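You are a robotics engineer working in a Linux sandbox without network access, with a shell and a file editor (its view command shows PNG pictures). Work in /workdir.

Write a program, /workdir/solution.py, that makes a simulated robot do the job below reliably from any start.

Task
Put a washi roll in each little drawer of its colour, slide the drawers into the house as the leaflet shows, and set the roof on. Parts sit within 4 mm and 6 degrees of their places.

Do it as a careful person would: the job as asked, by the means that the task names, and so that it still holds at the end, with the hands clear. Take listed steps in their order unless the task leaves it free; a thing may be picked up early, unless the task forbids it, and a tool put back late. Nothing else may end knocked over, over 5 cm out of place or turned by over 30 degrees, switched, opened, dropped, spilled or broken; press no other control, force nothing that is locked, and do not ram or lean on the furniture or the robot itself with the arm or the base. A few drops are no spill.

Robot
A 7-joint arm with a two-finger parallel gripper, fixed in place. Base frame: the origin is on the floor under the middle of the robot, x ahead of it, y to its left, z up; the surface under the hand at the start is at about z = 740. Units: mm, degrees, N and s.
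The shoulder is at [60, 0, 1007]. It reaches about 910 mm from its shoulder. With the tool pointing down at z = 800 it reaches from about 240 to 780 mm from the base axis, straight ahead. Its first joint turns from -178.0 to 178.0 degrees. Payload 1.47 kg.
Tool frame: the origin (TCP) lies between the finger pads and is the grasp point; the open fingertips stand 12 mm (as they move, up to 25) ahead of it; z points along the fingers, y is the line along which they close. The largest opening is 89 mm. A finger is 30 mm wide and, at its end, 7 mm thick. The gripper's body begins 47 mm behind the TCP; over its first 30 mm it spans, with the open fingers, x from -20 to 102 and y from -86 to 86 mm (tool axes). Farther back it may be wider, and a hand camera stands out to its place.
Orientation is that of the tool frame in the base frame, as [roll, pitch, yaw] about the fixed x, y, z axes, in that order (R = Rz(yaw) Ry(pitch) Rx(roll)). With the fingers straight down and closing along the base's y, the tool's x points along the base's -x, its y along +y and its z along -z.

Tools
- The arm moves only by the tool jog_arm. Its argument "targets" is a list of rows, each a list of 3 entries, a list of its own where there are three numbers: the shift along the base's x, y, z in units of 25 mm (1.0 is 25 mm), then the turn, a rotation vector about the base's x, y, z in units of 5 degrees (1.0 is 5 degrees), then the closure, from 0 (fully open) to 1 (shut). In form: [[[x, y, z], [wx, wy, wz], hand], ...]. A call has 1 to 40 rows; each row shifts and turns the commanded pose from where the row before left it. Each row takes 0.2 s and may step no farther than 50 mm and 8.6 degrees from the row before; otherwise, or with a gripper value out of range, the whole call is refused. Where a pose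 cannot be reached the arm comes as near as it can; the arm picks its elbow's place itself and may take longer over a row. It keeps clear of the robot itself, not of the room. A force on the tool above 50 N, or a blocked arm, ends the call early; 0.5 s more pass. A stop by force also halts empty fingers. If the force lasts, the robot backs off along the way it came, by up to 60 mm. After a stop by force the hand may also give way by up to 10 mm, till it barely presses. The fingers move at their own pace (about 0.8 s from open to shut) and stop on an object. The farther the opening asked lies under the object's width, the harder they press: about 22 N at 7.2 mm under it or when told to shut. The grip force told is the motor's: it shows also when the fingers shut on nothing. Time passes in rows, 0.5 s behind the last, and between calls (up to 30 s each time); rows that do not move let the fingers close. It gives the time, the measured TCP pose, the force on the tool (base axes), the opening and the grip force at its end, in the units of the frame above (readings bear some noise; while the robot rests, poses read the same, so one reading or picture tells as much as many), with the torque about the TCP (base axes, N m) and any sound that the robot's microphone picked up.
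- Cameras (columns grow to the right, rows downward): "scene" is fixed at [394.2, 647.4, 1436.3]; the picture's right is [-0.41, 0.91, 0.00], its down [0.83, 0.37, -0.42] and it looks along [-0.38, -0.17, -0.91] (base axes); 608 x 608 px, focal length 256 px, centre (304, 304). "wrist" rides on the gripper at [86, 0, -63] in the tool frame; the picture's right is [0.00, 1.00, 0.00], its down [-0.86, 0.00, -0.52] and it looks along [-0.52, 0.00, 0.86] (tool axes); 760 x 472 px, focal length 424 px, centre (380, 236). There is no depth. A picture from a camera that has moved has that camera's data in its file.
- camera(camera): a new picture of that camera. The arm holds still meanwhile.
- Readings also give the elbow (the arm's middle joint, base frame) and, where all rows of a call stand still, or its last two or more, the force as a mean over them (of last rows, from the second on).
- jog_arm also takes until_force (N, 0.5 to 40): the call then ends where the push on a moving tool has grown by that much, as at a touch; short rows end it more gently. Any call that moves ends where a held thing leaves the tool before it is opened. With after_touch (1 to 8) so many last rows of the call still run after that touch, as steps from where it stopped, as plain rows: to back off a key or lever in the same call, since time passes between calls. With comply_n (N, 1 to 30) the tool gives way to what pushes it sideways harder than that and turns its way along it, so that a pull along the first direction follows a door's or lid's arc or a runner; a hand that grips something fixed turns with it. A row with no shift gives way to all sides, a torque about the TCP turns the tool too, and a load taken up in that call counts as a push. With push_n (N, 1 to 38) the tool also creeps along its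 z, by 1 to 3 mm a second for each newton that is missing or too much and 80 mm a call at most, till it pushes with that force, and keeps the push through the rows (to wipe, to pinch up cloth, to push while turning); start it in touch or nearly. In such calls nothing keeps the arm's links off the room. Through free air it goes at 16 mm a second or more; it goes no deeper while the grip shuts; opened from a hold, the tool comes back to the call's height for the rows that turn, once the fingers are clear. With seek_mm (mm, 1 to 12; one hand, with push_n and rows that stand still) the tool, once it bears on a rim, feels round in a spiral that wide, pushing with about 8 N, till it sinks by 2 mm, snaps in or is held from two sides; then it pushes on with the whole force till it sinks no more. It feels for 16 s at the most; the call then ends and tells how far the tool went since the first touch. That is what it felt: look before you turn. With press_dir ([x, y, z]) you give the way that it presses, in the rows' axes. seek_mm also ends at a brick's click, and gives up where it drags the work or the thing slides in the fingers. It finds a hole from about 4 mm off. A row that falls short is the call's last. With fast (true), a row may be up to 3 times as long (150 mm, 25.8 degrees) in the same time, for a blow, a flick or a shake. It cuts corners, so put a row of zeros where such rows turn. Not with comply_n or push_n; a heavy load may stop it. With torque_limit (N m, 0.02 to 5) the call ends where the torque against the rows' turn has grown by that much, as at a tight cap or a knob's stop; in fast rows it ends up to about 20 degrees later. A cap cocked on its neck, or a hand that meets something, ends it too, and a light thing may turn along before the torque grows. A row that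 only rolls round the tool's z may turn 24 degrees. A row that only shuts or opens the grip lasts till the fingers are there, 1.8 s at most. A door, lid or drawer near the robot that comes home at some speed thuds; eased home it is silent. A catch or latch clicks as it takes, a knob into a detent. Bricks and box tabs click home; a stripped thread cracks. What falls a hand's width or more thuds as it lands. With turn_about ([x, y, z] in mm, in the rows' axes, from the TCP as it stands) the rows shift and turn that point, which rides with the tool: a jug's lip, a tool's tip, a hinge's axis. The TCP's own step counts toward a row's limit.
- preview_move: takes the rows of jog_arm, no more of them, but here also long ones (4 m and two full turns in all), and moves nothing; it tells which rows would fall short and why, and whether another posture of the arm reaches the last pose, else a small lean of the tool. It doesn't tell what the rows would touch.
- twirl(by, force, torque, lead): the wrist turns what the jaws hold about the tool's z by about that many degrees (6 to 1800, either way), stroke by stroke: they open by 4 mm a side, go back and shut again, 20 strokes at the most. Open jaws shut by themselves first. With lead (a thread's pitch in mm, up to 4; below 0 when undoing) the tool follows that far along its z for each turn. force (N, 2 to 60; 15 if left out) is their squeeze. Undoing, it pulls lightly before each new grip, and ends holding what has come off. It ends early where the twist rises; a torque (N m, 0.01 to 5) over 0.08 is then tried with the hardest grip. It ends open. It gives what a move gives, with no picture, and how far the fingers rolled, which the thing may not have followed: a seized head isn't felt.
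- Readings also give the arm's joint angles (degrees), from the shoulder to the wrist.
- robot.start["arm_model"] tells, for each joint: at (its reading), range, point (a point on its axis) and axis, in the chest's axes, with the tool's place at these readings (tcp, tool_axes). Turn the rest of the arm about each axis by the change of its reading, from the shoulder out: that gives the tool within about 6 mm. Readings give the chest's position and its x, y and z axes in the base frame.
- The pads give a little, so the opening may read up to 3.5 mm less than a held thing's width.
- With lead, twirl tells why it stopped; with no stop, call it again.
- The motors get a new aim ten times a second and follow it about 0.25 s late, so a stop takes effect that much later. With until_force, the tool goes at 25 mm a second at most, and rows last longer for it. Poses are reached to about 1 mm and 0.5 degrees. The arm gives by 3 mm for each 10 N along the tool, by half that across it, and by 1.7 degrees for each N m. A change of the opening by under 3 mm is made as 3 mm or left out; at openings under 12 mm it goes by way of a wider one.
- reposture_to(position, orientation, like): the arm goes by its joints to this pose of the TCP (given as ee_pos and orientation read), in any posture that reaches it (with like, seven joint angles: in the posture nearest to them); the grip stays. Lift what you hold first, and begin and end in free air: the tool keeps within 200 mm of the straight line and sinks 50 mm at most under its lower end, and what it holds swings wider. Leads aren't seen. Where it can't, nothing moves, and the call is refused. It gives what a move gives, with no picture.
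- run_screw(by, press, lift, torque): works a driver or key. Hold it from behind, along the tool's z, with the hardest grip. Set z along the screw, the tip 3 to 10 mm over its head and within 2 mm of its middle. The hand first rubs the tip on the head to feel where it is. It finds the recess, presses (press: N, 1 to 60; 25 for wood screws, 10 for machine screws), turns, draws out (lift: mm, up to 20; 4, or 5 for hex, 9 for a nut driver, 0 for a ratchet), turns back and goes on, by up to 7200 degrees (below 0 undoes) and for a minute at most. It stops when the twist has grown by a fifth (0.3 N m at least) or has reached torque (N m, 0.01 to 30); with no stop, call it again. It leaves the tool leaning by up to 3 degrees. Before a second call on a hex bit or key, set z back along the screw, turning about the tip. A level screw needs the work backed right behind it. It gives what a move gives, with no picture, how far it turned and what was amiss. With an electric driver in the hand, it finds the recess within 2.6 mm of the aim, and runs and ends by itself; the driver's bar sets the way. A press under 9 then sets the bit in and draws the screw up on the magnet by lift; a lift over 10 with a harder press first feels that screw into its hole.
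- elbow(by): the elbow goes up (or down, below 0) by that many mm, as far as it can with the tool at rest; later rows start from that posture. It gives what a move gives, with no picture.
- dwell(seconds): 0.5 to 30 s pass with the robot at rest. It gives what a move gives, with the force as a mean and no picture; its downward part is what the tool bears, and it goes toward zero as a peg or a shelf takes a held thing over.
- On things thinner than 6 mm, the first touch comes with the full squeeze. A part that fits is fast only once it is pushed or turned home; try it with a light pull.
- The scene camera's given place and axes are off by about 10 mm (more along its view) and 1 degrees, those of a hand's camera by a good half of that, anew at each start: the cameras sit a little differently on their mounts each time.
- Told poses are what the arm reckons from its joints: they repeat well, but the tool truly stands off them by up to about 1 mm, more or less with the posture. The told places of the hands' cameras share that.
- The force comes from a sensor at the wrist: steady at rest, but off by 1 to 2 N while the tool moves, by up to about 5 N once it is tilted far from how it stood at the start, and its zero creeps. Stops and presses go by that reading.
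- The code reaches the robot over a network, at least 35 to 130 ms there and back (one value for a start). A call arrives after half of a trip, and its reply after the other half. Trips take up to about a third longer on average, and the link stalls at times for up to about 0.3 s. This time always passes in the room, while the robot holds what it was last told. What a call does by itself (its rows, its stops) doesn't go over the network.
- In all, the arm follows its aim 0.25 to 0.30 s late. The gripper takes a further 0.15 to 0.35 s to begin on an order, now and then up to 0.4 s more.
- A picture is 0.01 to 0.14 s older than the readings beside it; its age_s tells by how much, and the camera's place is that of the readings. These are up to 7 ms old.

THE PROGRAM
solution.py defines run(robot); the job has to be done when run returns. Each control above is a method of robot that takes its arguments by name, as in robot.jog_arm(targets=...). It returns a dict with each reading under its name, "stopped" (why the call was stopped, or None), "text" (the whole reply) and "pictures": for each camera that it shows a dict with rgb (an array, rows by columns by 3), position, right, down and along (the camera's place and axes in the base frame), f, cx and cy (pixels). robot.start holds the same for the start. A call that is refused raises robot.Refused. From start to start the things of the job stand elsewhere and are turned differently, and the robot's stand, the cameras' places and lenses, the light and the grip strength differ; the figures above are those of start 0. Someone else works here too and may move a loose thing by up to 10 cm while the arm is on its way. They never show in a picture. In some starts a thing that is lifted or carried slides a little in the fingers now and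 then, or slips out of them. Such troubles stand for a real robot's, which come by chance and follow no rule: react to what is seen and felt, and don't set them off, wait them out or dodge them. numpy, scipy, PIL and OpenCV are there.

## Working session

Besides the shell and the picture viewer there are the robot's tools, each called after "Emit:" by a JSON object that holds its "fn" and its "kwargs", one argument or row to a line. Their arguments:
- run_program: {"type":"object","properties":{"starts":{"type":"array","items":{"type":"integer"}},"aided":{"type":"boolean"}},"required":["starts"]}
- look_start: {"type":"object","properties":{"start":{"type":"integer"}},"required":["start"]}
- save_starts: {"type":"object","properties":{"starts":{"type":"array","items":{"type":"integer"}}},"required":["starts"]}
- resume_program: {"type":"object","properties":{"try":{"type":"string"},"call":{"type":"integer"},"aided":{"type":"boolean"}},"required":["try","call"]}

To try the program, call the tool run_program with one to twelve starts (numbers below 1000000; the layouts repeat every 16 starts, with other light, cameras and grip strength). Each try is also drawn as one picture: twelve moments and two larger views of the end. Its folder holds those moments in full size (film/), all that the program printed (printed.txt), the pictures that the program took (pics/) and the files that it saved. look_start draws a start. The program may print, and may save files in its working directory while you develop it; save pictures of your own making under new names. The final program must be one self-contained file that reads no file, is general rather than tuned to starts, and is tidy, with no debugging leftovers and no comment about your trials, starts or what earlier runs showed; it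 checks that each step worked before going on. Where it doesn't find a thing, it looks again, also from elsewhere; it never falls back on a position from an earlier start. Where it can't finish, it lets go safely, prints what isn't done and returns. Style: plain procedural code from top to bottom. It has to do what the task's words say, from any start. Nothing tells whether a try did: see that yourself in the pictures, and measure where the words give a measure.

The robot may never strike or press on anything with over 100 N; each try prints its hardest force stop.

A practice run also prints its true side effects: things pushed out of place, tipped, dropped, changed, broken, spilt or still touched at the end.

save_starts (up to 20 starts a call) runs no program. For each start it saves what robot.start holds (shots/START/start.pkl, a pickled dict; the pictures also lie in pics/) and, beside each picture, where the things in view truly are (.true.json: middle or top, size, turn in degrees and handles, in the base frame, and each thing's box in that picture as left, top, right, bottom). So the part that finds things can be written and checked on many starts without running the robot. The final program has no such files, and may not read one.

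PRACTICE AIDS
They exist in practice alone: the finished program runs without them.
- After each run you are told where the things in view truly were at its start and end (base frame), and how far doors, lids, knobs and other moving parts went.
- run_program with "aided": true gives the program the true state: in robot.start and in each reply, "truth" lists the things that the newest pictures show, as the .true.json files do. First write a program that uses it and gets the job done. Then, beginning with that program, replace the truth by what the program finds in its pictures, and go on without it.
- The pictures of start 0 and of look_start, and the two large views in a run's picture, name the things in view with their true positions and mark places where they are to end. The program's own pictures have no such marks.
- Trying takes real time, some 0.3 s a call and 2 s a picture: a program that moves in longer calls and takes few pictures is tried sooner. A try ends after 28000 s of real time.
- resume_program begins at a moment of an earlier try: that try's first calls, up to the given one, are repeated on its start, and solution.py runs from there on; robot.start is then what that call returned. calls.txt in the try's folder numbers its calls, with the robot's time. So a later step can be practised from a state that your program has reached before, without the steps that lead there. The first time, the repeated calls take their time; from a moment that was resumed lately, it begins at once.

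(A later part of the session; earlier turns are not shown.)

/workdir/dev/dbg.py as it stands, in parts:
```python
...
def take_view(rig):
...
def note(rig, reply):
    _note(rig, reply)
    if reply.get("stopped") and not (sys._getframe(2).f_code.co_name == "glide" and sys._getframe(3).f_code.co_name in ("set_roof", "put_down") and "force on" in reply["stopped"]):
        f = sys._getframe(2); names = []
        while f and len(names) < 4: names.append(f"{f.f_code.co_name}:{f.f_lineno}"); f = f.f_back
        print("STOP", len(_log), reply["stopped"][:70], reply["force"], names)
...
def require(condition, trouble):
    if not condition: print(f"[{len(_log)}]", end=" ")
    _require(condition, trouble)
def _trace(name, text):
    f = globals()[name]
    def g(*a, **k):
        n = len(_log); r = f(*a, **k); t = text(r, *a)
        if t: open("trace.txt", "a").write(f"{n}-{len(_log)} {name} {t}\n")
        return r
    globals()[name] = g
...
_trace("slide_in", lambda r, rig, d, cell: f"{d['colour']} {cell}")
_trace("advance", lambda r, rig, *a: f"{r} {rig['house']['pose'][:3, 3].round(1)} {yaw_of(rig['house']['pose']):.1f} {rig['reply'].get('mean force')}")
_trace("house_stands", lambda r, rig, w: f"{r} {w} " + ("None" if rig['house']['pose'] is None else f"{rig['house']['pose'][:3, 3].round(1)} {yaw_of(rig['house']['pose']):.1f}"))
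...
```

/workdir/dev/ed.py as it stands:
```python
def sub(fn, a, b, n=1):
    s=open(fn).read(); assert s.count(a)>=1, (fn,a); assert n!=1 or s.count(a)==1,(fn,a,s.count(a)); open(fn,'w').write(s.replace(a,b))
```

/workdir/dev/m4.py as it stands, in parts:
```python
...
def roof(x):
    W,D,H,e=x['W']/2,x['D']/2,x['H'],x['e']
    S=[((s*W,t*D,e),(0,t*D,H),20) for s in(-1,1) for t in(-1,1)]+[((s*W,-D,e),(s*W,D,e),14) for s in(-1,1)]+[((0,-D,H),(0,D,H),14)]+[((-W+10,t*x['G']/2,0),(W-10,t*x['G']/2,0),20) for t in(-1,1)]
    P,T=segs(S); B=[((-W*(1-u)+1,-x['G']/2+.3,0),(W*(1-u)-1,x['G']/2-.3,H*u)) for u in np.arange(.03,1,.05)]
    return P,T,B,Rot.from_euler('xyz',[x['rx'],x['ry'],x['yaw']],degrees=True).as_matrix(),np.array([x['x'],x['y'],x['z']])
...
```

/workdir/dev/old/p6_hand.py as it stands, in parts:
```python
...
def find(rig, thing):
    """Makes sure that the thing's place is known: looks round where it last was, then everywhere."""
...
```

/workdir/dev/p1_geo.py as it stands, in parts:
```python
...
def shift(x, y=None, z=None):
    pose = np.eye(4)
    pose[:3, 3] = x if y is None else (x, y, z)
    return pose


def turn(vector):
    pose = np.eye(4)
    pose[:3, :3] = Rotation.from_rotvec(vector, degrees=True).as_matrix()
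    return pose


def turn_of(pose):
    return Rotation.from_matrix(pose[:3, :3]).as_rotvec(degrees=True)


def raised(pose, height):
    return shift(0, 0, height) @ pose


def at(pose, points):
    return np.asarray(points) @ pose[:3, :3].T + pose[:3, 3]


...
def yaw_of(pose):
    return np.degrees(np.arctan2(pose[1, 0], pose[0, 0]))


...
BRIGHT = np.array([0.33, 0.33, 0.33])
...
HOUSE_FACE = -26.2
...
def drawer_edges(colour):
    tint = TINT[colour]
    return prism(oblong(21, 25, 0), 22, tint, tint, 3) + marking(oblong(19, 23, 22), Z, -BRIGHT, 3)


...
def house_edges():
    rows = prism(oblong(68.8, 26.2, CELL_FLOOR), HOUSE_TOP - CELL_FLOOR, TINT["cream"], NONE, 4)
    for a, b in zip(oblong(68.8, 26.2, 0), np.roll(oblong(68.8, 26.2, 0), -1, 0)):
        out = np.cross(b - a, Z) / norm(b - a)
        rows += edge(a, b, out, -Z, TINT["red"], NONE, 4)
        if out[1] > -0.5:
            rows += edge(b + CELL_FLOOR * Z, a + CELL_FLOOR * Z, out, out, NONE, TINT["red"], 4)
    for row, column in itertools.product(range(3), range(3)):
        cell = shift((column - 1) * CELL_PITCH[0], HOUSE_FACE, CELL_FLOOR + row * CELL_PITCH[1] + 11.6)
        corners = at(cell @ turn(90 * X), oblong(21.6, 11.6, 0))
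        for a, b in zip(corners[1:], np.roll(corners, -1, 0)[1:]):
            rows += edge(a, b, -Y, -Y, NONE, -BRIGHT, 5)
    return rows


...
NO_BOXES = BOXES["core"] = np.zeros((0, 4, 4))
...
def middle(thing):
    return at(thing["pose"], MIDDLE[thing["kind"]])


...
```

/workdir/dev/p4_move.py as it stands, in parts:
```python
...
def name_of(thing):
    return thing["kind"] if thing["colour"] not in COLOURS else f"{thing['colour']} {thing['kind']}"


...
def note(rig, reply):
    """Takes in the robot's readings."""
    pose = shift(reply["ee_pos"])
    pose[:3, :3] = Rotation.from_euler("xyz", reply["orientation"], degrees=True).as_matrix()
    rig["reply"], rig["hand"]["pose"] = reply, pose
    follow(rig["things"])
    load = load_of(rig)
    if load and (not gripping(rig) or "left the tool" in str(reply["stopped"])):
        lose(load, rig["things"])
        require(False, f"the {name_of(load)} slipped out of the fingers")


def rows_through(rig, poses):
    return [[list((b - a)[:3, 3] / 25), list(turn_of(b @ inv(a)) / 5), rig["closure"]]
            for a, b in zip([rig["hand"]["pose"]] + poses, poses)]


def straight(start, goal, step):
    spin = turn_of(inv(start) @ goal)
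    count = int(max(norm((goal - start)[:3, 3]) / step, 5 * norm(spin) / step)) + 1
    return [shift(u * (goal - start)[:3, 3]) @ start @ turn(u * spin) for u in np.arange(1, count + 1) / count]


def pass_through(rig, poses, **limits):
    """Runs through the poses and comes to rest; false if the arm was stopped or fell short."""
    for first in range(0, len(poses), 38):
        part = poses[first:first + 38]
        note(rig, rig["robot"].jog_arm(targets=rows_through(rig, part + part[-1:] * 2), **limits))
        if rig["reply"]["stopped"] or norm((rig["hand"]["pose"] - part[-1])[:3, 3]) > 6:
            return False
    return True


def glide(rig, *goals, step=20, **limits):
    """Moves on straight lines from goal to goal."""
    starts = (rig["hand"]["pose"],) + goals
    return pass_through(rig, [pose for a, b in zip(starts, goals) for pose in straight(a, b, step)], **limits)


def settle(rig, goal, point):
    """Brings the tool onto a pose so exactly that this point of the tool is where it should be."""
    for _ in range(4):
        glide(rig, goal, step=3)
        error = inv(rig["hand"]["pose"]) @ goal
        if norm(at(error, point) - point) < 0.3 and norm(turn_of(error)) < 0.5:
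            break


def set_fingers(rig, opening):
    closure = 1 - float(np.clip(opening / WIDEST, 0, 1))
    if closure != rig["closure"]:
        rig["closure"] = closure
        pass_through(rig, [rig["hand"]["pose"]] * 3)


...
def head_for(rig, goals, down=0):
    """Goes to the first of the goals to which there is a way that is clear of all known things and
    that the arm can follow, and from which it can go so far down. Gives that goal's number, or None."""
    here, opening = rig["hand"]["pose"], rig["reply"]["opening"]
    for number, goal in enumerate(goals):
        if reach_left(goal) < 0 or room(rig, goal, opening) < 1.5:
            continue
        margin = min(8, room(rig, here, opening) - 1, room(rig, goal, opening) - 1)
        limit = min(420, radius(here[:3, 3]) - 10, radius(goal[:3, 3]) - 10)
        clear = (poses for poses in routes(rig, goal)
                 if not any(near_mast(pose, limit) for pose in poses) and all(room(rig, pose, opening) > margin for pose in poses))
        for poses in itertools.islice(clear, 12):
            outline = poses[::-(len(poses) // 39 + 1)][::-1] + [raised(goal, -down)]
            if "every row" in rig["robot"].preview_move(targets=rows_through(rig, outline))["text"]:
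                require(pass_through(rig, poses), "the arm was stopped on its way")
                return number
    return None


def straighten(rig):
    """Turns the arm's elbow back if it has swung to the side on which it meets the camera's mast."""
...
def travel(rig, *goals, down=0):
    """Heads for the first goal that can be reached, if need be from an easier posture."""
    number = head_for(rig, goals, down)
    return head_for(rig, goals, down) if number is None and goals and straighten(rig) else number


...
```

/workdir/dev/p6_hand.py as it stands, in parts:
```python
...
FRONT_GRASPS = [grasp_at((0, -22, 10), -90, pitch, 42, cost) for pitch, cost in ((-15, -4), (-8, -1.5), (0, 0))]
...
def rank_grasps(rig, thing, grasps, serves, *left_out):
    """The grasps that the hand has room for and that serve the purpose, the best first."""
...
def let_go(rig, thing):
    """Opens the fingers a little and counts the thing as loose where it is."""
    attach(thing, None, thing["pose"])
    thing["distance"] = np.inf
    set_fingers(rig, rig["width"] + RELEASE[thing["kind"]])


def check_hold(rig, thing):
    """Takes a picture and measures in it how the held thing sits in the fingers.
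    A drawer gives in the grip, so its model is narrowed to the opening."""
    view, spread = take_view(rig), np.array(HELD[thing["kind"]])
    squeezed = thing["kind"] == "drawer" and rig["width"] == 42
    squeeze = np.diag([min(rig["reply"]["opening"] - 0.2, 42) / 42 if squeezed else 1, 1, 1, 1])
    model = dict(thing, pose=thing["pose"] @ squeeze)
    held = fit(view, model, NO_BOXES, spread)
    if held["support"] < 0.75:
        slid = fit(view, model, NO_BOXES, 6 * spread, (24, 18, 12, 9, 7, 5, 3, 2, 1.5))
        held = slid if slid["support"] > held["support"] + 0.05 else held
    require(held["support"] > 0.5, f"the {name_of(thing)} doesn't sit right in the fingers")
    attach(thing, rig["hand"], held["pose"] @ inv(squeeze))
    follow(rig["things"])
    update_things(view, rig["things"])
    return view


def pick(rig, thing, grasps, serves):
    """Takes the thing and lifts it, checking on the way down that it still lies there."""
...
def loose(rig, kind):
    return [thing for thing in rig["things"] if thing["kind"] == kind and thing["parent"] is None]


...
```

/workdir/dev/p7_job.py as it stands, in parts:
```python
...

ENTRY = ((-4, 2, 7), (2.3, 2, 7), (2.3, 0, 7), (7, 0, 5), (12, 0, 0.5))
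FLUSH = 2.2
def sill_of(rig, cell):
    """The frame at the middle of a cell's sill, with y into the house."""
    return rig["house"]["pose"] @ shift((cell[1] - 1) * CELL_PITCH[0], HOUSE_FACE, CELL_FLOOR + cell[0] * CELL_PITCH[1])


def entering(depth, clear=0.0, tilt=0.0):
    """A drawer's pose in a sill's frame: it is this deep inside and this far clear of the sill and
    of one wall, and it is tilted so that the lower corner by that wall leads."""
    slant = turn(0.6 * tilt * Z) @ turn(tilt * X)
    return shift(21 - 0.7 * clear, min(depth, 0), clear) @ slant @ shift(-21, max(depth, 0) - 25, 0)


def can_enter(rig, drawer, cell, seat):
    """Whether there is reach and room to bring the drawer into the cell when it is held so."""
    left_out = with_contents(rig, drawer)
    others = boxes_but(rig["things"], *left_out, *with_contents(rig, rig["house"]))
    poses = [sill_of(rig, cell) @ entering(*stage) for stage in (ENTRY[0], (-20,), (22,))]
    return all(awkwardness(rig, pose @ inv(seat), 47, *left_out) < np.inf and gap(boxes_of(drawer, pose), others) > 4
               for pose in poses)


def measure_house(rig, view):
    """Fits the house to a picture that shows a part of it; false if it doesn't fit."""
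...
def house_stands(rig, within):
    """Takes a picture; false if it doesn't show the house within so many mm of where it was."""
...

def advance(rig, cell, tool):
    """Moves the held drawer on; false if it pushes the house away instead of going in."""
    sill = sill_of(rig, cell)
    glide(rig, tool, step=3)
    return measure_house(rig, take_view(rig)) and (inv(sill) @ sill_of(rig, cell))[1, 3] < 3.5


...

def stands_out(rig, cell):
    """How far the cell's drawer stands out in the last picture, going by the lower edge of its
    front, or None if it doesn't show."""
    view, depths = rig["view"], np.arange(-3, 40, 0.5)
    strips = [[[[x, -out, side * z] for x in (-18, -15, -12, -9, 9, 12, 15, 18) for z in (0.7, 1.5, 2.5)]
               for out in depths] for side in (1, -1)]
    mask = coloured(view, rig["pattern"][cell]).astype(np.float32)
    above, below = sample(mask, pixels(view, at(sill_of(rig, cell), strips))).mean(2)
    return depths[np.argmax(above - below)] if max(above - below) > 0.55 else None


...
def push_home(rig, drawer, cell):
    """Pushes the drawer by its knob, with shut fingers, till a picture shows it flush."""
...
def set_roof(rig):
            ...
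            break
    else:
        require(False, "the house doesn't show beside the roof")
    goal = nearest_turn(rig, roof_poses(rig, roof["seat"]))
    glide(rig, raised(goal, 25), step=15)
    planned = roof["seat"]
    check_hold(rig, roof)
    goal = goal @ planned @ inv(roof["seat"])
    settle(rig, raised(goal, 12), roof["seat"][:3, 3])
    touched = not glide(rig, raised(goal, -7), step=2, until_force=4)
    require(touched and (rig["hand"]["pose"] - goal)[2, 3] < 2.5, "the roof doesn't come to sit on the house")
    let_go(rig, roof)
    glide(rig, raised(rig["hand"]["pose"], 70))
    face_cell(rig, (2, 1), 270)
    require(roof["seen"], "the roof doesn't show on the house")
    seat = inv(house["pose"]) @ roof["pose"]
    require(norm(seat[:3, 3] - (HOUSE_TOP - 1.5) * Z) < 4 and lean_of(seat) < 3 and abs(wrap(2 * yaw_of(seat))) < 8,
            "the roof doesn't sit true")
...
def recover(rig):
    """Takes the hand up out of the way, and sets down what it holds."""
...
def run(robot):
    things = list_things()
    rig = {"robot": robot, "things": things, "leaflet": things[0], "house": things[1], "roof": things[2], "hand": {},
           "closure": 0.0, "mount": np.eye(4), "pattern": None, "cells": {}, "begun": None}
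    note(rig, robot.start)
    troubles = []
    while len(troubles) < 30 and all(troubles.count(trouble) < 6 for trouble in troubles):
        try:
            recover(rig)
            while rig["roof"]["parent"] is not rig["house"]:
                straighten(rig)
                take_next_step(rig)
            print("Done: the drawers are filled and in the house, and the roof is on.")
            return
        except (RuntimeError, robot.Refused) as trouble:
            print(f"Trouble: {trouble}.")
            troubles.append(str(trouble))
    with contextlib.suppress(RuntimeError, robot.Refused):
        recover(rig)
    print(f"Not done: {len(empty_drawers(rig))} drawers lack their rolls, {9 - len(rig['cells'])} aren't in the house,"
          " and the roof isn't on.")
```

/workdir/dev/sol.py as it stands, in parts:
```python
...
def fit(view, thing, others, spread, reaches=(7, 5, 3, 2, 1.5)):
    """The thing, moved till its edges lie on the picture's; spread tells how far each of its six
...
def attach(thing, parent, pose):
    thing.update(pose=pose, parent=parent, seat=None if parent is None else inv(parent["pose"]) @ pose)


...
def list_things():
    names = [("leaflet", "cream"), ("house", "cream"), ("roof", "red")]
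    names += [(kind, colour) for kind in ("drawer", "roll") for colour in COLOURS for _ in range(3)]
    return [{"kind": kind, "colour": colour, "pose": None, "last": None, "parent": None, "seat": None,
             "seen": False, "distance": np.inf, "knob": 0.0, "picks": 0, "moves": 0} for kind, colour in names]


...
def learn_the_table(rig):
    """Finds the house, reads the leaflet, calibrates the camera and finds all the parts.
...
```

View /workdir/dev/t.png

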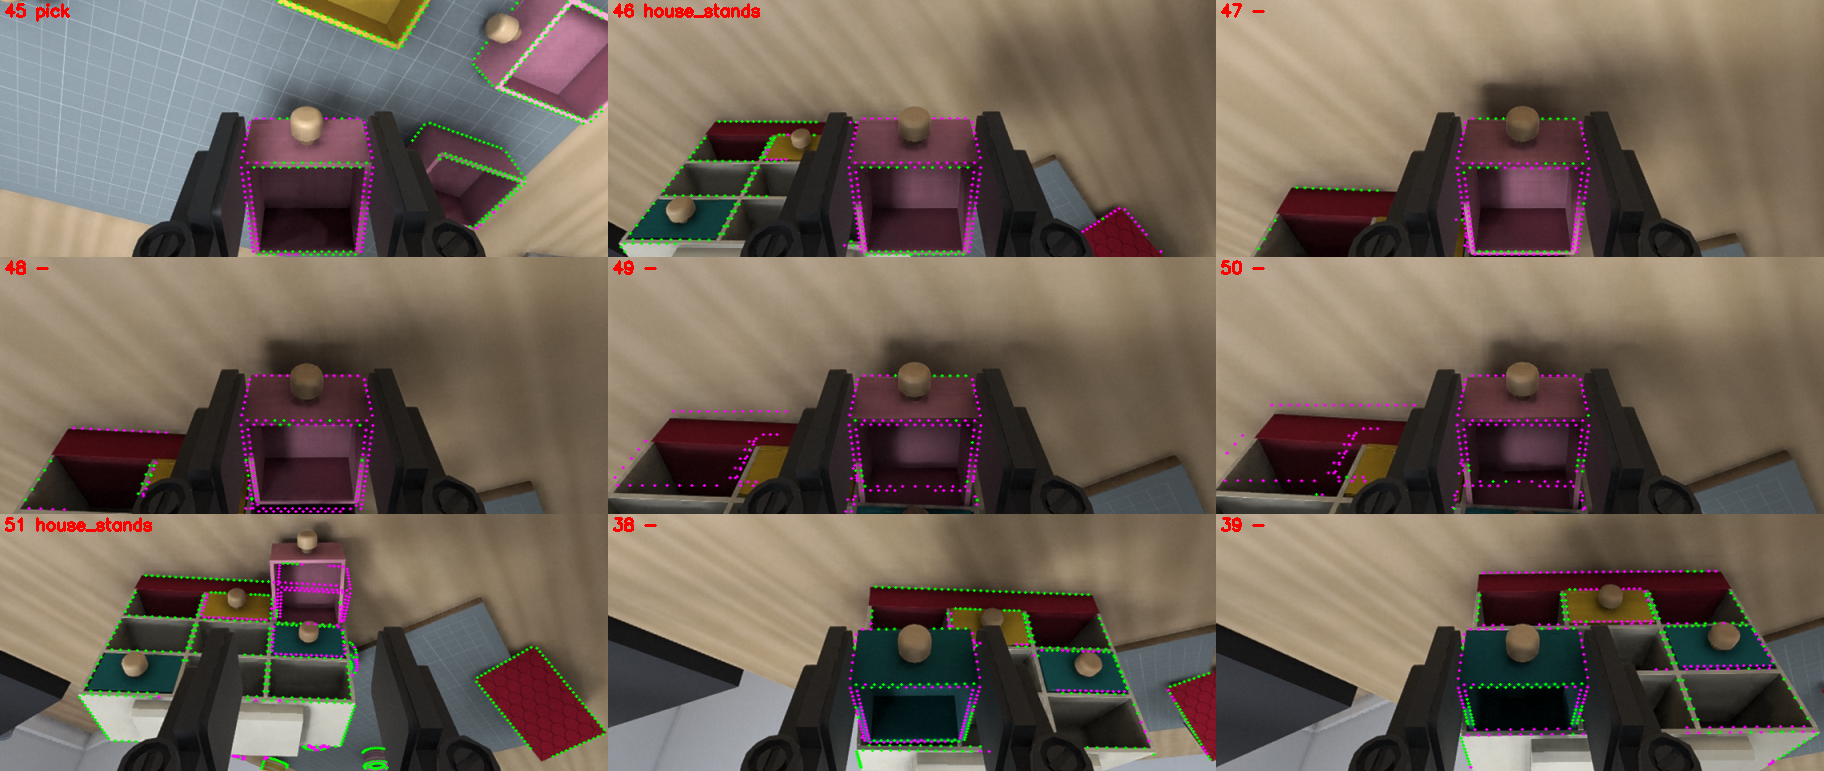

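```bash
cd /workdir/dev; python - <<'E'
from ed import sub
import re
sub('p1_geo.py','''-BRIGHT, 5)
    return rows''','''-BRIGHT, 3)
    return rows''')
sub('p4_move.py','''    rig["reply"], rig["hand"]["pose"] = reply, pose
''','''    rig["reply"], rig["hand"]["pose"] = reply, pose
    if reply.get("stopped") or norm((pose - rig["aim"])[:3, 3]) > 3 or norm(turn_of(inv(pose) @ rig["aim"])) > 2:
        rig["aim"] = pose
''')
sub('p4_move.py','''"""Takes in the robot's readings."""''','''"""Takes in the robot's readings. The arm stops up to half a millimetre off the pose that it was
    aimed at, so rows go on from that aim, unless the arm was stopped or fell short."""''')
sub('p4_move.py','''zip([rig["hand"]["pose"]] + poses, poses)]''','''zip([rig["aim"]] + poses, poses)]''')
sub('p4_move.py','''        note(rig, rig["robot"].jog_arm(targets=rows_through(rig, part + part[-1:] * 2), **limits))
''','''        reply = rig["robot"].jog_arm(targets=rows_through(rig, part + part[-1:] * 3), **limits)
        rig["aim"] = part[-1]
        note(rig, reply)
''')
sub('p4_move.py','''range(0, len(poses), 38):
        part = poses[first:first + 38]''','''range(0, len(poses), 37):
        part = poses[first:first + 37]''')
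s=open('p4_move.py').read(); a=s.index('def settle'); b=s.index('def set_fingers'); open('p4_move.py','w').write(s[:a]+s[b:])
sub('p4_move.py','''pass_through(rig, [rig["hand"]["pose"]] * 3)''','''pass_through(rig, [rig["aim"]] * 2)''')
sub('p4_move.py','''def straight(start, goal, step):
    spin = turn_of(inv(start) @ goal)
    count = int(max(norm((goal - start)[:3, 3]) / step, 5 * norm(spin) / step)) + 1
    return [shift(u * (goal - start)[:3, 3]) @ start @ turn(u * spin) for u in np.arange(1, count + 1) / count]''','''def part_way(start, goal, share):
    return shift(share * (goal - start)[:3, 3]) @ start @ turn(share * turn_of(inv(start) @ goal))


def straight(start, goal, step):
    count = int(max(norm((goal - start)[:3, 3]), 5 * norm(turn_of(inv(start) @ goal))) / step) + 1
    return [part_way(start, goal, k / count) for k in range(1, count + 1)]''')
sub('p4_move.py','''    starts = (rig["hand"]["pose"],) + goals''','''    starts = (rig["aim"],) + goals''')
sub('p4_move.py','''"the arm was stopped on its way")
''','''"the arm was stopped on its way")
                rig["aim"] = part_way(rig["aim"], rig["hand"]["pose"], 0.25)
''')
sub('p7_job.py','''"closure": 0.0,''','''"aim": np.eye(4), "closure": 0.0,''')
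sub('p7_job.py','''    settle(rig, raised(goal, 12), roof["seat"][:3, 3])
''','''    glide(rig, raised(goal, 12), step=5)
''')
# hold fit
sub('p6_hand.py','''min(rig["reply"]["opening"] - 0.2, 42)''','''min(rig["reply"]["opening"], 42)''')
sub('p6_hand.py','''    if held["support"] < 0.75:
        slid = fit(view, model, NO_BOXES, 6 * spread, (24, 18, 12, 9, 7, 5, 3, 2, 1.5))
        held = slid if slid["support"] > held["support"] + 0.05 else held
''','''    if held["support"] < 0.8:
        tool = rig["hand"]["pose"] @ shift(0, 0, 15)
        trials = [fit(view, dict(model, pose=tool @ turn(angle * Y) @ inv(tool) @ model["pose"]), NO_BOXES, 4 * spread)
                  for angle in (-12, -9, -6, -3, 3, 6, 9, 12)]
        trials.append(fit(view, model, NO_BOXES, 6 * spread, (24, 18, 12, 9, 7, 5, 3, 2, 1.5)))
        slid = max(trials, key=lambda trial: trial["support"])
        held = slid if slid["support"] > held["support"] + 0.03 else held
''')
s=open('p7_job.py').read()
s=s.replace('''ENTRY = ((-4, 2, 7), (2.3, 2, 7), (2.3, 0, 7), (7, 0, 5), (12, 0, 0.5))''','''AT_THE_DOOR = (-8, 2, 8)
DEPTH = 20.0''')
s=s.replace('''(ENTRY[0], (-20,), (22,))''','''(AT_THE_DOOR, (2, 0, 8), (-20,), (DEPTH,))''')
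a=s.index('def advance'); b=s.index('def stands_out')
s=s[:a]+'''def approach(rig, drawer, cell):
    """Brings the held drawer before its cell. It hides the house there, so that is measured from above first."""
    house = rig["house"]
    find(rig, house)
    side = cell[1] - 1 or np.sign(at(inv(house["pose"]), middle(drawer))[0])
    lookouts = [house["pose"] @ shift(x, HOUSE_FACE - 45, z) @ inv(drawer["seat"])
                for x, z in ((70 * side, 85), (-70 * side, 85), (0, 115))]
    require(can_enter(rig, drawer, cell, drawer["seat"]) and travel(rig, *lookouts) is not None,
            "the house can't be reached with the drawer")
    if not house_stands(rig, 8) or not can_enter(rig, drawer, cell, drawer["seat"]):
        return False
    door = sill_of(rig, cell) @ entering(*AT_THE_DOOR) @ inv(drawer["seat"])
    glide(rig, raised(door, (rig["hand"]["pose"] - door)[2, 3]))
    require(glide(rig, door, step=10, until_force=6), "the drawer met something in front of the house")
    check_hold(rig, drawer)
    return house["pose"] is not None


def enter(rig, drawer, cell):
    """Sets the drawer's leading corner on the sill and slides it in, bearing lightly on the cell's
    floor: against the ceiling it would lift the house. False if it is drawn back instead."""
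    sill, zero = sill_of(rig, cell), np.array(rig["reply"]["mean force"])

    def move(*stages, step=3):
        glide(rig, *[sill @ entering(*stage) @ inv(drawer["seat"]) for stage in stages], step=step)
        return rig["reply"]["mean force"] - zero

    def depth_seen():
        return at(inv(sill_of(rig, cell)), middle(drawer))[1] + 25 if measure_house(rig, take_view(rig)) else 0

    if norm(move((-3, 2, 8), (2, 2, 8))) < 0.7:
        for _ in range(4):
            sill = raised(sill, -0.6)
            if move((2, 0, 8))[2] > 0.45:
                sill = raised(sill, at(inv(sill) @ drawer["pose"], [21, 23, 0])[2] - 0.4)
                borne = move((7, 0, 5), (13, 0, 0))[2]
                if depth_seen() > 8:
                    sill = raised(sill, -0.7 if borne < -0.3 else 0.5 if borne > 3.5 else 0)
                    move((13.5,), (DEPTH,))
                    return True
                break
    return move((-14, 0.5, 2), step=5)[2] < -0.8


def slide_in(rig, drawer, cell):
    """Brings the drawer part way into the cell and lets it go there."""
    house = rig["house"]
    pick(rig, drawer, FRONT_GRASPS, lambda seat: can_enter(rig, drawer, cell, seat))
    require(any(approach(rig, drawer, cell) and enter(rig, drawer, cell) for _ in range(6)),
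            f"the {name_of(drawer)} doesn't go into its cell")
    rig["begun"] = drawer, cell
    let_go(rig, drawer)
    attach(drawer, house, drawer["pose"])
    glide(rig, shift(-32 * house["pose"][:3, 1]) @ rig["hand"]["pose"], step=10)


'''+s[b:]
open('p7_job.py','w').write(s)
sub('dbg.py','''_trace("advance", lambda r, rig, *a: f"{r} {rig['house']['pose'][:3, 3].round(1)} {yaw_of(rig['house']['pose']):.1f} {rig['reply'].get('mean force')}")''','''_trace("enter", lambda r, rig, *a: f"{r} {rig['house']['pose'][:3, 3].round(1)} {yaw_of(rig['house']['pose']):.1f}")
_glide = glide
def glide(rig, *goals, **kw):
    r = _glide(rig, *goals, **kw); f = sys._getframe(1)
    if f.f_code.co_name == "move":
        g = f.f_locals; o = f.f_back.f_locals; S = sill_of(rig, o["cell"]); P = inv(S) @ g["drawer"]["pose"]; G = entering(*g["stages"][-1]); p = [0, 25 - max(g["stages"][-1][0], 0), 0]
        open("trace.txt", "a").write(f"   {g['stages'][-1]} dz {(g['sill'] - S)[2, 3]:.2f} err {(at(P, p) - at(G, p)).round(1)} {turn_of(inv(G) @ P).round(1)} f {(S[:3, :3].T @ (rig['reply']['mean force'] - g['zero'])).round(1)}\\n")
    return r''')
E
cat > x_entry.py <<'E'


def run(robot):
    things = list_things()
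    rig = {"robot": robot, "things": things, "leaflet": things[0], "house": things[1], "roof": things[2], "hand": {}, "aim": np.eye(4),
           "closure": 0.0, "mount": np.eye(4), "pattern": {1: 1}, "cells": {}, "begun": None}
    note(rig, robot.start)
    rig["leaflet"]["pose"] = shift(0, 2000, 0)
    learn_the_table(rig)
    house = rig["house"]; rig["pattern"] = {}
    for cell in ((0, 1), (0, 0), (1, 0), (1, 1), (2, 0)):
      try:
        straighten(rig)
        ok = [d for d in sorted([d for d in loose(rig, "drawer") if d["pose"] is not None], key=lambda d: norm(middle(d) - middle(house))) if rank_grasps(rig, d, FRONT_GRASPS, lambda seat: can_enter(rig, d, cell, seat))]
        drawer = ok[0]; rig["pattern"][cell] = drawer["colour"]
        pick(rig, drawer, FRONT_GRASPS, lambda seat: can_enter(rig, drawer, cell, seat))
        require(any(approach(rig, drawer, cell) and enter(rig, drawer, cell) for _ in range(4)), "no entry")
        S = sill_of(rig, cell); out = []; z = (inv(S) @ drawer["pose"])[2, 3]; f0 = None
        for d, p in ((20, 0), (9, 0), (20, 1.2), (20, -1.2)):
            pts = []
            def go(dz):
                glide(rig, S @ shift(0, d / 2, dz) @ turn(p * X) @ shift(0, -d / 2, 0) @ entering(d) @ inv(drawer["seat"]), step=2.5)
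                P = inv(S) @ drawer["pose"]; pts.append(f"{at(P, [0, 25 - d / 2, 0])[2]:.2f}:{rig['reply']['mean force'][2]:.1f}:{turn_of(P)[0]:.1f}")
            for dz in (-0.6, 0.4, 1.4, 0.3, -0.7): go(z + dz)
            out.append(f"  d{d} p{p} " + " ".join(pts))
        print(cell, len(_log)); print(*out, sep="\n")
        glide(rig, raised(S, z - 0.3) @ entering(20) @ inv(drawer["seat"]), step=2.5)
        let_go(rig, drawer); attach(drawer, house, drawer["pose"])
        glide(rig, shift(-32 * house["pose"][:3, 1]) @ rig["hand"]["pose"], step=10)
        push_home(rig, drawer, cell)
      except RuntimeError as e:
        print(e); recover(rig)
E
./build.sh dbg x_entry.py
```

```text
(no output)
```

Emit:
{"fn": "run_program", "kwargs": {
  "starts": [54,49]
}}

```text
start 54: the program ran to its end; ended at 373 s after 228 calls; force stops 0; side effects: none; picture: runs/022_start54/film.png
truly, at the start (base frame, mm): drawer house middle [167.0, 455.0, 789.0], turned -126.0 degrees; teal matchbox tray middle [-198.0, 323.0, 757.0], turned 113.0 degrees; teal washi roll middle [330.0, 290.0, 752.0], turned 56.0 degrees; yellow matchbox tray middle [-72.0, 447.0, 757.0], turned 0.0 degrees; yellow washi roll middle [406.0, 288.0, 752.0], turned -153.0 degrees; pink matchbox tray middle [-153.0, 542.0, 757.0], turned 0.0 degrees; pink washi roll middle [263.0, 362.0, 753.0], turned 128.0 degrees; yellow matchbox tray middle [-317.0, 322.0, 756.0], turned 113.0 degrees; yellow washi roll middle [491.0, 487.0, 753.0], turned -15.0 degrees; pink matchbox tray middle [-233.0, 542.0, 757.0], turned 0.0 degrees; pink washi roll middle [364.0, 384.0, 753.0], turned -125.0 degrees; teal matchbox tray middle [-79.0, 593.0, 757.0], turned 20.0 degrees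; teal washi roll middle [260.0, 479.0, 751.0], turned 80.0 degrees; pink matchbox tray middle [-161.0, 460.0, 757.0], turned -66.0 degrees; pink washi roll middle [459.0, 406.0, 753.0], turned -177.0 degrees; teal matchbox tray middle [-52.0, 321.0, 757.0], turned -130.0 degrees
truly, at the end (base frame, mm): drawer house middle [170.0, 452.0, 789.0], turned -127.0 degrees; teal washi roll middle [330.0, 290.0, 752.0], turned 56.0 degrees; yellow matchbox tray middle [165.0, 456.0, 765.0], turned -126.0 degrees; yellow washi roll middle [406.0, 288.0, 752.0], turned -153.0 degrees; pink matchbox tray middle [-153.0, 542.0, 757.0], turned 0.0 degrees; pink washi roll middle [263.0, 362.0, 753.0], turned 128.0 degrees; yellow matchbox tray middle [-317.0, 322.0, 756.0], turned 113.0 degrees; yellow washi roll middle [491.0, 487.0, 753.0], turned -15.0 degrees; pink matchbox tray middle [-233.0, 542.0, 757.0], turned 0.0 degrees; pink washi roll middle [364.0, 384.0, 753.0], turned -125.0 degrees; teal washi roll middle [260.0, 479.0, 751.0], turned 80.0 degrees; pink matchbox tray middle [191.0, 493.0, 815.0], turned -127.0 degrees; pink washi roll middle [459.0, 406.0, 753.0], turned -177.0 degrees; teal matchbox tray middle [191.0, 493.0, 790.0], turned -126.0 degrees; teal washi roll middle [540.0, 344.0, 753.0], turned -81.0 degrees; yellow matchbox tray middle [-232.0, 447.0, 757.0], turned 0.0 degrees
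(0, 1) 19
  d20 p0 -1.40:2.1:-0.1 -1.31:0.9:-0.1 -0.78:-0.9:-0.2 -1.40:0.7:-0.1 -1.63:2.3:0.0
  d9 p0 -2.19:0.4:-0.1 -1.68:-1.5:-0.2 -1.08:-1.4:-0.2 -1.58:-0.9:-0.2 -1.81:1.4:0.0
  d20 p1.2 -2.00:2.6:1.2 -1.90:0.6:1.2 -1.48:-1.2:1.1 -1.40:-0.6:1.2 -1.44:2.1:1.4
  d20 p-1.2 -1.99:1.1:-1.0 -1.54:-1.0:-1.2 -1.04:-1.4:-1.2 -1.44:-1.1:-1.2 -2.09:0.6:-1.0
[22] the fingers met something
(1, 0) 28
  d20 p0 -0.90:1.4:0.2 -0.45:-0.3:0.0 0.05:-1.4:0.0 -0.47:-0.2:0.1 -1.17:1.1:0.1
  d9 p0 -1.15:-0.2:0.1 -0.43:-0.7:0.0 -0.03:-1.3:0.0 -0.85:-0.2:0.1 -1.55:0.6:0.1
  d20 p1.2 -1.56:1.6:1.3 -1.22:-0.9:1.1 -0.32:-1.4:1.1 -0.54:-0.8:1.2 -1.26:1.3:1.3
  d20 p-1.2 -1.42:0.6:-1.3 -0.89:-0.6:-1.4 -0.49:-1.3:-1.4 -0.69:-1.0:-1.4 -1.62:-0.2:-1.3
[33] the teal drawer slipped out of the fingers
(2, 0) 39
  d20 p0 -0.29:0.1:-0.1 0.25:-0.7:-0.2 0.95:-1.4:-0.2 -0.09:-0.1:-0.1 -0.23:2.0:-0.0
  d9 p0 -1.19:-0.0:-0.1 -0.19:-0.4:-0.1 0.34:-1.3:-0.2 0.14:-0.7:-0.2 -0.69:-0.2:-0.1
  d20 p1.2 -0.28:-0.1:1.0 -0.04:-0.9:0.9 0.76:-1.5:0.9 0.46:-0.9:0.9 0.02:0.8:1.0
  d20 p-1.2 -0.29:0.8:-1.2 0.31:-0.2:-1.2 0.75:-1.4:-1.3 -0.19:-0.2:-1.2 -0.29:1.1:-1.2
pictures 41 clock 372.7 real 243

start 49: the program crashed; ended at 37 s after 30 calls; force stops 0; side effects: none; picture: runs/022_start49/film.png
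truly, at the start (base frame, mm): drawer house middle [147.0, 558.0, 789.0], turned -45.0 degrees; teal matchbox tray middle [-143.0, 422.0, 757.0], turned 178.0 degrees; yellow matchbox tray middle [10.0, 494.0, 757.0], turned -65.0 degrees; pink matchbox tray middle [-92.0, 601.0, 757.0], turned 43.0 degrees; yellow matchbox tray middle [-85.0, 427.0, 757.0], turned 1.0 degrees; yellow washi roll middle [615.0, 439.0, 753.0], turned -171.0 degrees; pink matchbox tray middle [-178.0, 593.0, 757.0], turned -86.0 degrees; pink washi roll middle [342.0, 361.0, 753.0], turned 167.0 degrees; teal matchbox tray middle [-9.0, 658.0, 757.0], turned 93.0 degrees; teal washi roll middle [613.0, 536.0, 753.0], turned 37.0 degrees; pink matchbox tray middle [-79.0, 504.0, 757.0], turned 9.0 degrees; pink washi roll middle [568.0, 345.0, 751.0], turned 161.0 degrees; teal matchbox tray middle [3.0, 383.0, 757.0], turned -42.0 degrees; teal washi roll middle [486.0, 359.0, 753.0], turned 111.0 degrees; yellow matchbox tray middle [-159.0, 503.0, 757.0], turned 114.0 degrees; yellow washi roll middle [624.0, 369.0, 753.0], turned 157.0 degrees
truly, at the end (base frame, mm): drawer house middle [147.0, 558.0, 789.0], turned -45.0 degrees; teal matchbox tray middle [-143.0, 422.0, 757.0], turned 178.0 degrees; yellow matchbox tray middle [10.0, 494.0, 757.0], turned -65.0 degrees; pink matchbox tray middle [-92.0, 601.0, 757.0], turned 43.0 degrees; yellow matchbox tray middle [-85.0, 427.0, 757.0], turned 1.0 degrees; pink matchbox tray middle [-178.0, 593.0, 757.0], turned -86.0 degrees; teal matchbox tray middle [-9.0, 658.0, 757.0], turned 93.0 degrees; pink matchbox tray middle [-79.0, 504.0, 757.0], turned 9.0 degrees; teal matchbox tray middle [3.0, 383.0, 757.0], turned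 -42.0 degrees; yellow matchbox tray middle [-159.0, 503.0, 757.0], turned 114.0 degrees; card roof middle [496.0, 624.0, 772.0], turned 14.0 degrees; drawer house leaflet middle [180.0, 798.0, 873.0], turned 0.0 degrees; drawer house parts board middle [-106.0, 522.0, 743.0], turned 1.0 degrees; drawer house parts board middle [479.0, 501.0, 743.0], turned 3.0 degrees
[10] pictures 10 clock 37.0 real 19
Traceback (most recent call last):
  File "solution.py", line 1583, in run
    try: _run(_Robot(robot))
         ~~~~^^^^^^^^^^^^^^^
  File "solution.py", line 1490, in run
    learn_the_table(rig)
    ~~~~~~~~~~~~~~~^^^^^
  File "solution.py", line 963, in learn_the_table
    require(calibrate(rig), "the pictures of the house don't agree")
    ~~~~~~~^^^^^^^^^^^^^^^^^^^^^^^^^^^^^^^^^^^^^^^^^^^^^^^^^^^^^^^^^
  File "solution.py", line 1544, in require
    _require(condition, trouble)
    ~~~~~~~~^^^^^^^^^^^^^^^^^^^^
  File "solution.py", line 672, in require
    raise RuntimeError(trouble)
RuntimeError: the pictures of the house don't agree
```

```bash
cd /workdir/dev; ls; wc -l p*.py; cat build.sh; cat p1_geo.py
```

```text
base.py
build.sh
data.py
dbg.py
ed.py
g.py
h.py
he1.pkl
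he9.pkl
j.py
lay.py
m1.py
m2.py
m3.py
m4.py
m5.py
m_scene0.png
m_scene1.png
m_scene2.png
m_scene3.png
m_wrist0.png
m_wrist1.png
meas.py
mont.py
mounts.pkl
o_002_wrist.png
o_004_wrist.png
o_006_wrist.png
o_009_wrist.png
o_011_wrist.png
o_013_wrist.png
o_014_wrist.png
o_016_wrist.png
o_018_wrist.png
o_020_wrist.png
o_024_wrist.png
o_026_wrist.png
o_029_wrist.png
o_031_wrist.png
o_034_wrist.png
old
old2
p1_geo.py
p2_fit.py
p3_find.py
p4_move.py
p5_look.py
p6_hand.py
p7_job.py
q1.py
s1.py
s2.py
sol.py
t.png
t1.png
t1.py
t10.py
t11.py
t12.py
t13.py
t2.png
t2.py
t3.py
t4.py
t5.py
t6.py
t7.py
t8.py
t9.py
tile.py
v.py
vis.py
why.py
x1.pkl
x_arm.py
x_entry.py
x_grip.py
x_q.py
  205 p1_geo.py
  154 p2_fit.py
  251 p3_find.py
  247 p4_move.py
  113 p5_look.py
  178 p6_hand.py
  333 p7_job.py
 1481 total
#!/bin/bash
cd /workdir/dev; cat p[0-9]_*.py > sol.py
if [ "$1" = dbg ]; then cat sol.py $2 dbg.py > ../solution.py; fi
if [ "$1" = final ]; then cp sol.py ../solution.py; fi
python -c "import sol"
"""Put a washi roll into each drawer, slide the drawers into the house, set the roof on.

Everything is found with the wrist camera, by fitting edge models of the parts to its pictures.
Poses are 4 x 4 matrices in the base frame (mm, degrees). A part's origin is the middle of its
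foot, and its front faces its own -y.
"""
import contextlib
import itertools

import cv2
import numpy as np
from numpy.linalg import inv, norm
from scipy.spatial.transform import Rotation

TABLE = 740.0
SHOULDER = np.array([60.0, 0.0, 1007.0])
COLOURS = ("teal", "yellow", "pink")
X, Y, Z = np.eye(3)


# ---------------------------------------------------------------- poses

def shift(x, y=None, z=None):
    pose = np.eye(4)
    pose[:3, 3] = x if y is None else (x, y, z)
    return pose


def turn(vector):
    pose = np.eye(4)
    pose[:3, :3] = Rotation.from_rotvec(vector, degrees=True).as_matrix()
    return pose


def turn_of(pose):
    return Rotation.from_matrix(pose[:3, :3]).as_rotvec(degrees=True)


def raised(pose, height):
    return shift(0, 0, height) @ pose


def at(pose, points):
    return np.asarray(points) @ pose[:3, :3].T + pose[:3, 3]


def wrap(angle):
    return (angle + 180) % 360 - 180


def yaw_of(pose):
    return np.degrees(np.arctan2(pose[1, 0], pose[0, 0]))


def lean_of(pose):
    return np.degrees(np.arccos(np.clip(pose[2, 2], -1, 1)))


def bearing(point):
    return np.degrees(np.arctan2(point[1] - SHOULDER[1], point[0] - SHOULDER[0]))


def radius(point):
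    return norm(point[:2] - SHOULDER[:2])


def polar(r, angle, z):
    a = np.radians(angle)
    return np.array([SHOULDER[0] + r * np.cos(a), SHOULDER[1] + r * np.sin(a), z])


def pointing_down(yaw, pitch=0.0):
    """Tool turn with the camera's side towards yaw and the fingers swung that way by pitch."""
    return turn(yaw * Z) @ turn(180 * X) @ turn(pitch * Y)


# ---------------------------------------------------------------- models of the parts

BRIGHT = np.array([0.33, 0.33, 0.33])
NONE = np.zeros(3)
TINT = {"teal": np.array([-1.0, 0.5, 0.5]), "yellow": np.array([0.4, 0.6, -1.0]),
        "pink": np.array([0.6, -1.0, 0.4]), "red": np.array([1.0, -0.7, -0.3]),
        "cream": np.array([-0.4, 0.3, 0.6])}
CELL_PITCH = (45.2, 25.2)
CELL_FLOOR = 14.0
HOUSE_FACE = -26.2
HOUSE_TOP = 89.6
SHEET = shift(0, 0, 7) @ turn(60 * X)


def edge(a, b, face, other, outline, inner, step):
    """Rows of: point, direction into its face, the normals of that face and of the one beyond,
    and the colour change expected towards the face at an outline and within the part."""
    a, b = np.array(a, float), np.array(b, float)
    count = max(1, round(norm(b - a) / step))
    inward = np.cross(face, b - a) / norm(b - a)
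    margin = 0.25 if count > 1 else 0
    return [[a + (b - a) * (k + 0.5 + margin) / (count + 2 * margin), inward, face, other, outline, inner]
            for k in range(count)]


def marking(corners, face, change, step):
    """The border of a patch on a face; the corners run anticlockwise round it."""
    return [row for a, b in zip(corners, np.roll(corners, -1, 0))
            for row in edge(a, b, face, face, NONE, change, step)]


def prism(corners, height, top, side, step, rim=BRIGHT):
    """The edges of an upright convex prism."""
    rows, up = [], height * Z
    sides = np.roll(corners, -1, 0) - corners
    out = np.cross(sides, Z) / norm(sides, axis=1, keepdims=True)
    for i, (a, b) in enumerate(zip(corners, corners + sides)):
        rows += edge(a + up, b + up, Z, out[i], top, rim, step)
        rows += edge(b + up, a + up, out[i], Z, side, NONE, step)
        rows += edge(a, b, out[i], -Z, side, NONE, step)
        rows += edge(a + up, a, out[i], out[i - 1], side, NONE, step)
        rows += edge(b, b + up, out[i], out[(i + 1) % len(out)], side, NONE, step)
    return rows


def oblong(x, y, z):
    return np.array([[-x, -y, z], [x, -y, z], [x, y, z], [-x, y, z]], float)


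def circle(r, z):
    a = np.arange(32) * np.pi / 16
    return np.column_stack([np.cos(a), np.sin(a), 0 * a]) * r / np.cos(np.pi / 32) + z * Z


def drawer_edges(colour):
    tint = TINT[colour]
    return prism(oblong(21, 25, 0), 22, tint, tint, 3) + marking(oblong(19, 23, 22), Z, -BRIGHT, 3)


def core_edges(colour):
    """The white ring that a roll's core shows on top."""
    return marking(circle(10.5, 15), Z, BRIGHT - TINT[colour], 3) + marking(circle(8.8, 15), Z, -BRIGHT, 3)


def roll_edges(colour):
    return prism(circle(15, 0), 15, TINT[colour], TINT[colour], 3) + core_edges(colour)


def house_edges():
    rows = prism(oblong(68.8, 26.2, CELL_FLOOR), HOUSE_TOP - CELL_FLOOR, TINT["cream"], NONE, 4)
    for a, b in zip(oblong(68.8, 26.2, 0), np.roll(oblong(68.8, 26.2, 0), -1, 0)):
        out = np.cross(b - a, Z) / norm(b - a)
        rows += edge(a, b, out, -Z, TINT["red"], NONE, 4)
        if out[1] > -0.5:
            rows += edge(b + CELL_FLOOR * Z, a + CELL_FLOOR * Z, out, out, NONE, TINT["red"], 4)
    for row, column in itertools.product(range(3), range(3)):
        cell = shift((column - 1) * CELL_PITCH[0], HOUSE_FACE, CELL_FLOOR + row * CELL_PITCH[1] + 11.6)
        corners = at(cell @ turn(90 * X), oblong(21.6, 11.6, 0))
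        for a, b in zip(corners[1:], np.roll(corners, -1, 0)[1:]):
            rows += edge(a, b, -Y, -Y, NONE, -BRIGHT, 3)
    return rows


def roof_edges():
    rows = []
    for end in (np.eye(4), turn(180 * Z)):
        eave, far_eave, far_ridge, ridge = at(end, [[76.8, -28.6, 0], [76.8, 28.6, 0], [0, 28.6, 51.5], [0, -28.6, 51.5]])
        slope, back_slope, gable = at(end, [[0.557, 0, 0.83], [-0.557, 0, 0.83], -Y])
        for a, b, other, inner in ((eave, far_eave, -Z, NONE), (far_eave, far_ridge, -gable, TINT["red"]),
                                   (far_ridge, ridge, back_slope, NONE), (ridge, eave, gable, TINT["red"])):
            rows += edge(a, b, slope, other, TINT["red"], inner, 4)
    return rows


def leaflet_edges():
    corners, face = at(SHEET @ shift(0, 148.5, 0), oblong(210, 148.5, 0)), SHEET[:3, 2]
    return [row for a, b in zip(corners, np.roll(corners, -1, 0))
            for row in edge(a, b, face, -face, TINT["cream"], NONE, 12)]


def box(x0, x1, y0, y1, z0, z1):
    """A box as the matrix that maps the cube from -1 to 1 onto it."""
    low, high = np.array([x0, y0, z0]), np.array([x1, y1, z1])
    return shift((low + high) / 2) @ np.diag([*((high - low) / 2), 1])


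EDGES = {("house", "cream"): house_edges(), ("roof", "red"): roof_edges(), ("leaflet", "cream"): leaflet_edges(),
         **{(kind, colour): edges(colour) for colour in COLOURS
            for kind, edges in (("drawer", drawer_edges), ("roll", roll_edges), ("core", core_edges))}}
EDGES = {name: np.array(rows) for name, rows in EDGES.items()}
BOXES = {"drawer": np.array([box(-21, 21, -25, 25, 0, 22), box(-5.5, 5.5, -36, -25, 5.5, 16.5)]),
         "roll": np.array([turn(a * Z) @ box(-14.5, 14.5, -4, 4, 0, 15) for a in (0, 45, 90, 135)]),
         "house": np.array([box(-68.8, 68.8, -26.2, 26.2, 0, HOUSE_TOP), box(-44, 44, -23.5, 23.5, HOUSE_TOP, 97.7)]),
         "roof": np.array([turn(a * Z) @ shift(0, 0, 51.5) @ turn(33.85 * Y) @ box(0, 92, -28.6, 28.6, -4, -0.5)
                           for a in (0, 180)] + [box(-36, 36, -28.6, 28.6, 0, 26)]),
         "leaflet": np.array([SHEET @ box(-210, 210, 0, 297, -6, 0), box(-210, 210, 0, 195, 0, 4)])}
NO_BOXES = BOXES["core"] = np.zeros((0, 4, 4))
WALLS = np.array([turn(a * Z) @ wall for a in (0, 180) for wall in (box(19, 21, -25, 25, 0, 22), box(-21, 21, 23, 25, 0, 22))])
MIDDLE = {"drawer": 11 * Z, "roll": 7.5 * Z, "core": 15 * Z, "house": 50 * Z, "roof": 22 * Z, "leaflet": at(SHEET, 148 * Y)}


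def middle(thing):
    return at(thing["pose"], MIDDLE[thing["kind"]])


def boxes_of(thing, pose=None):
    return (thing["pose"] if pose is None else pose) @ BOXES[thing["kind"]]
```

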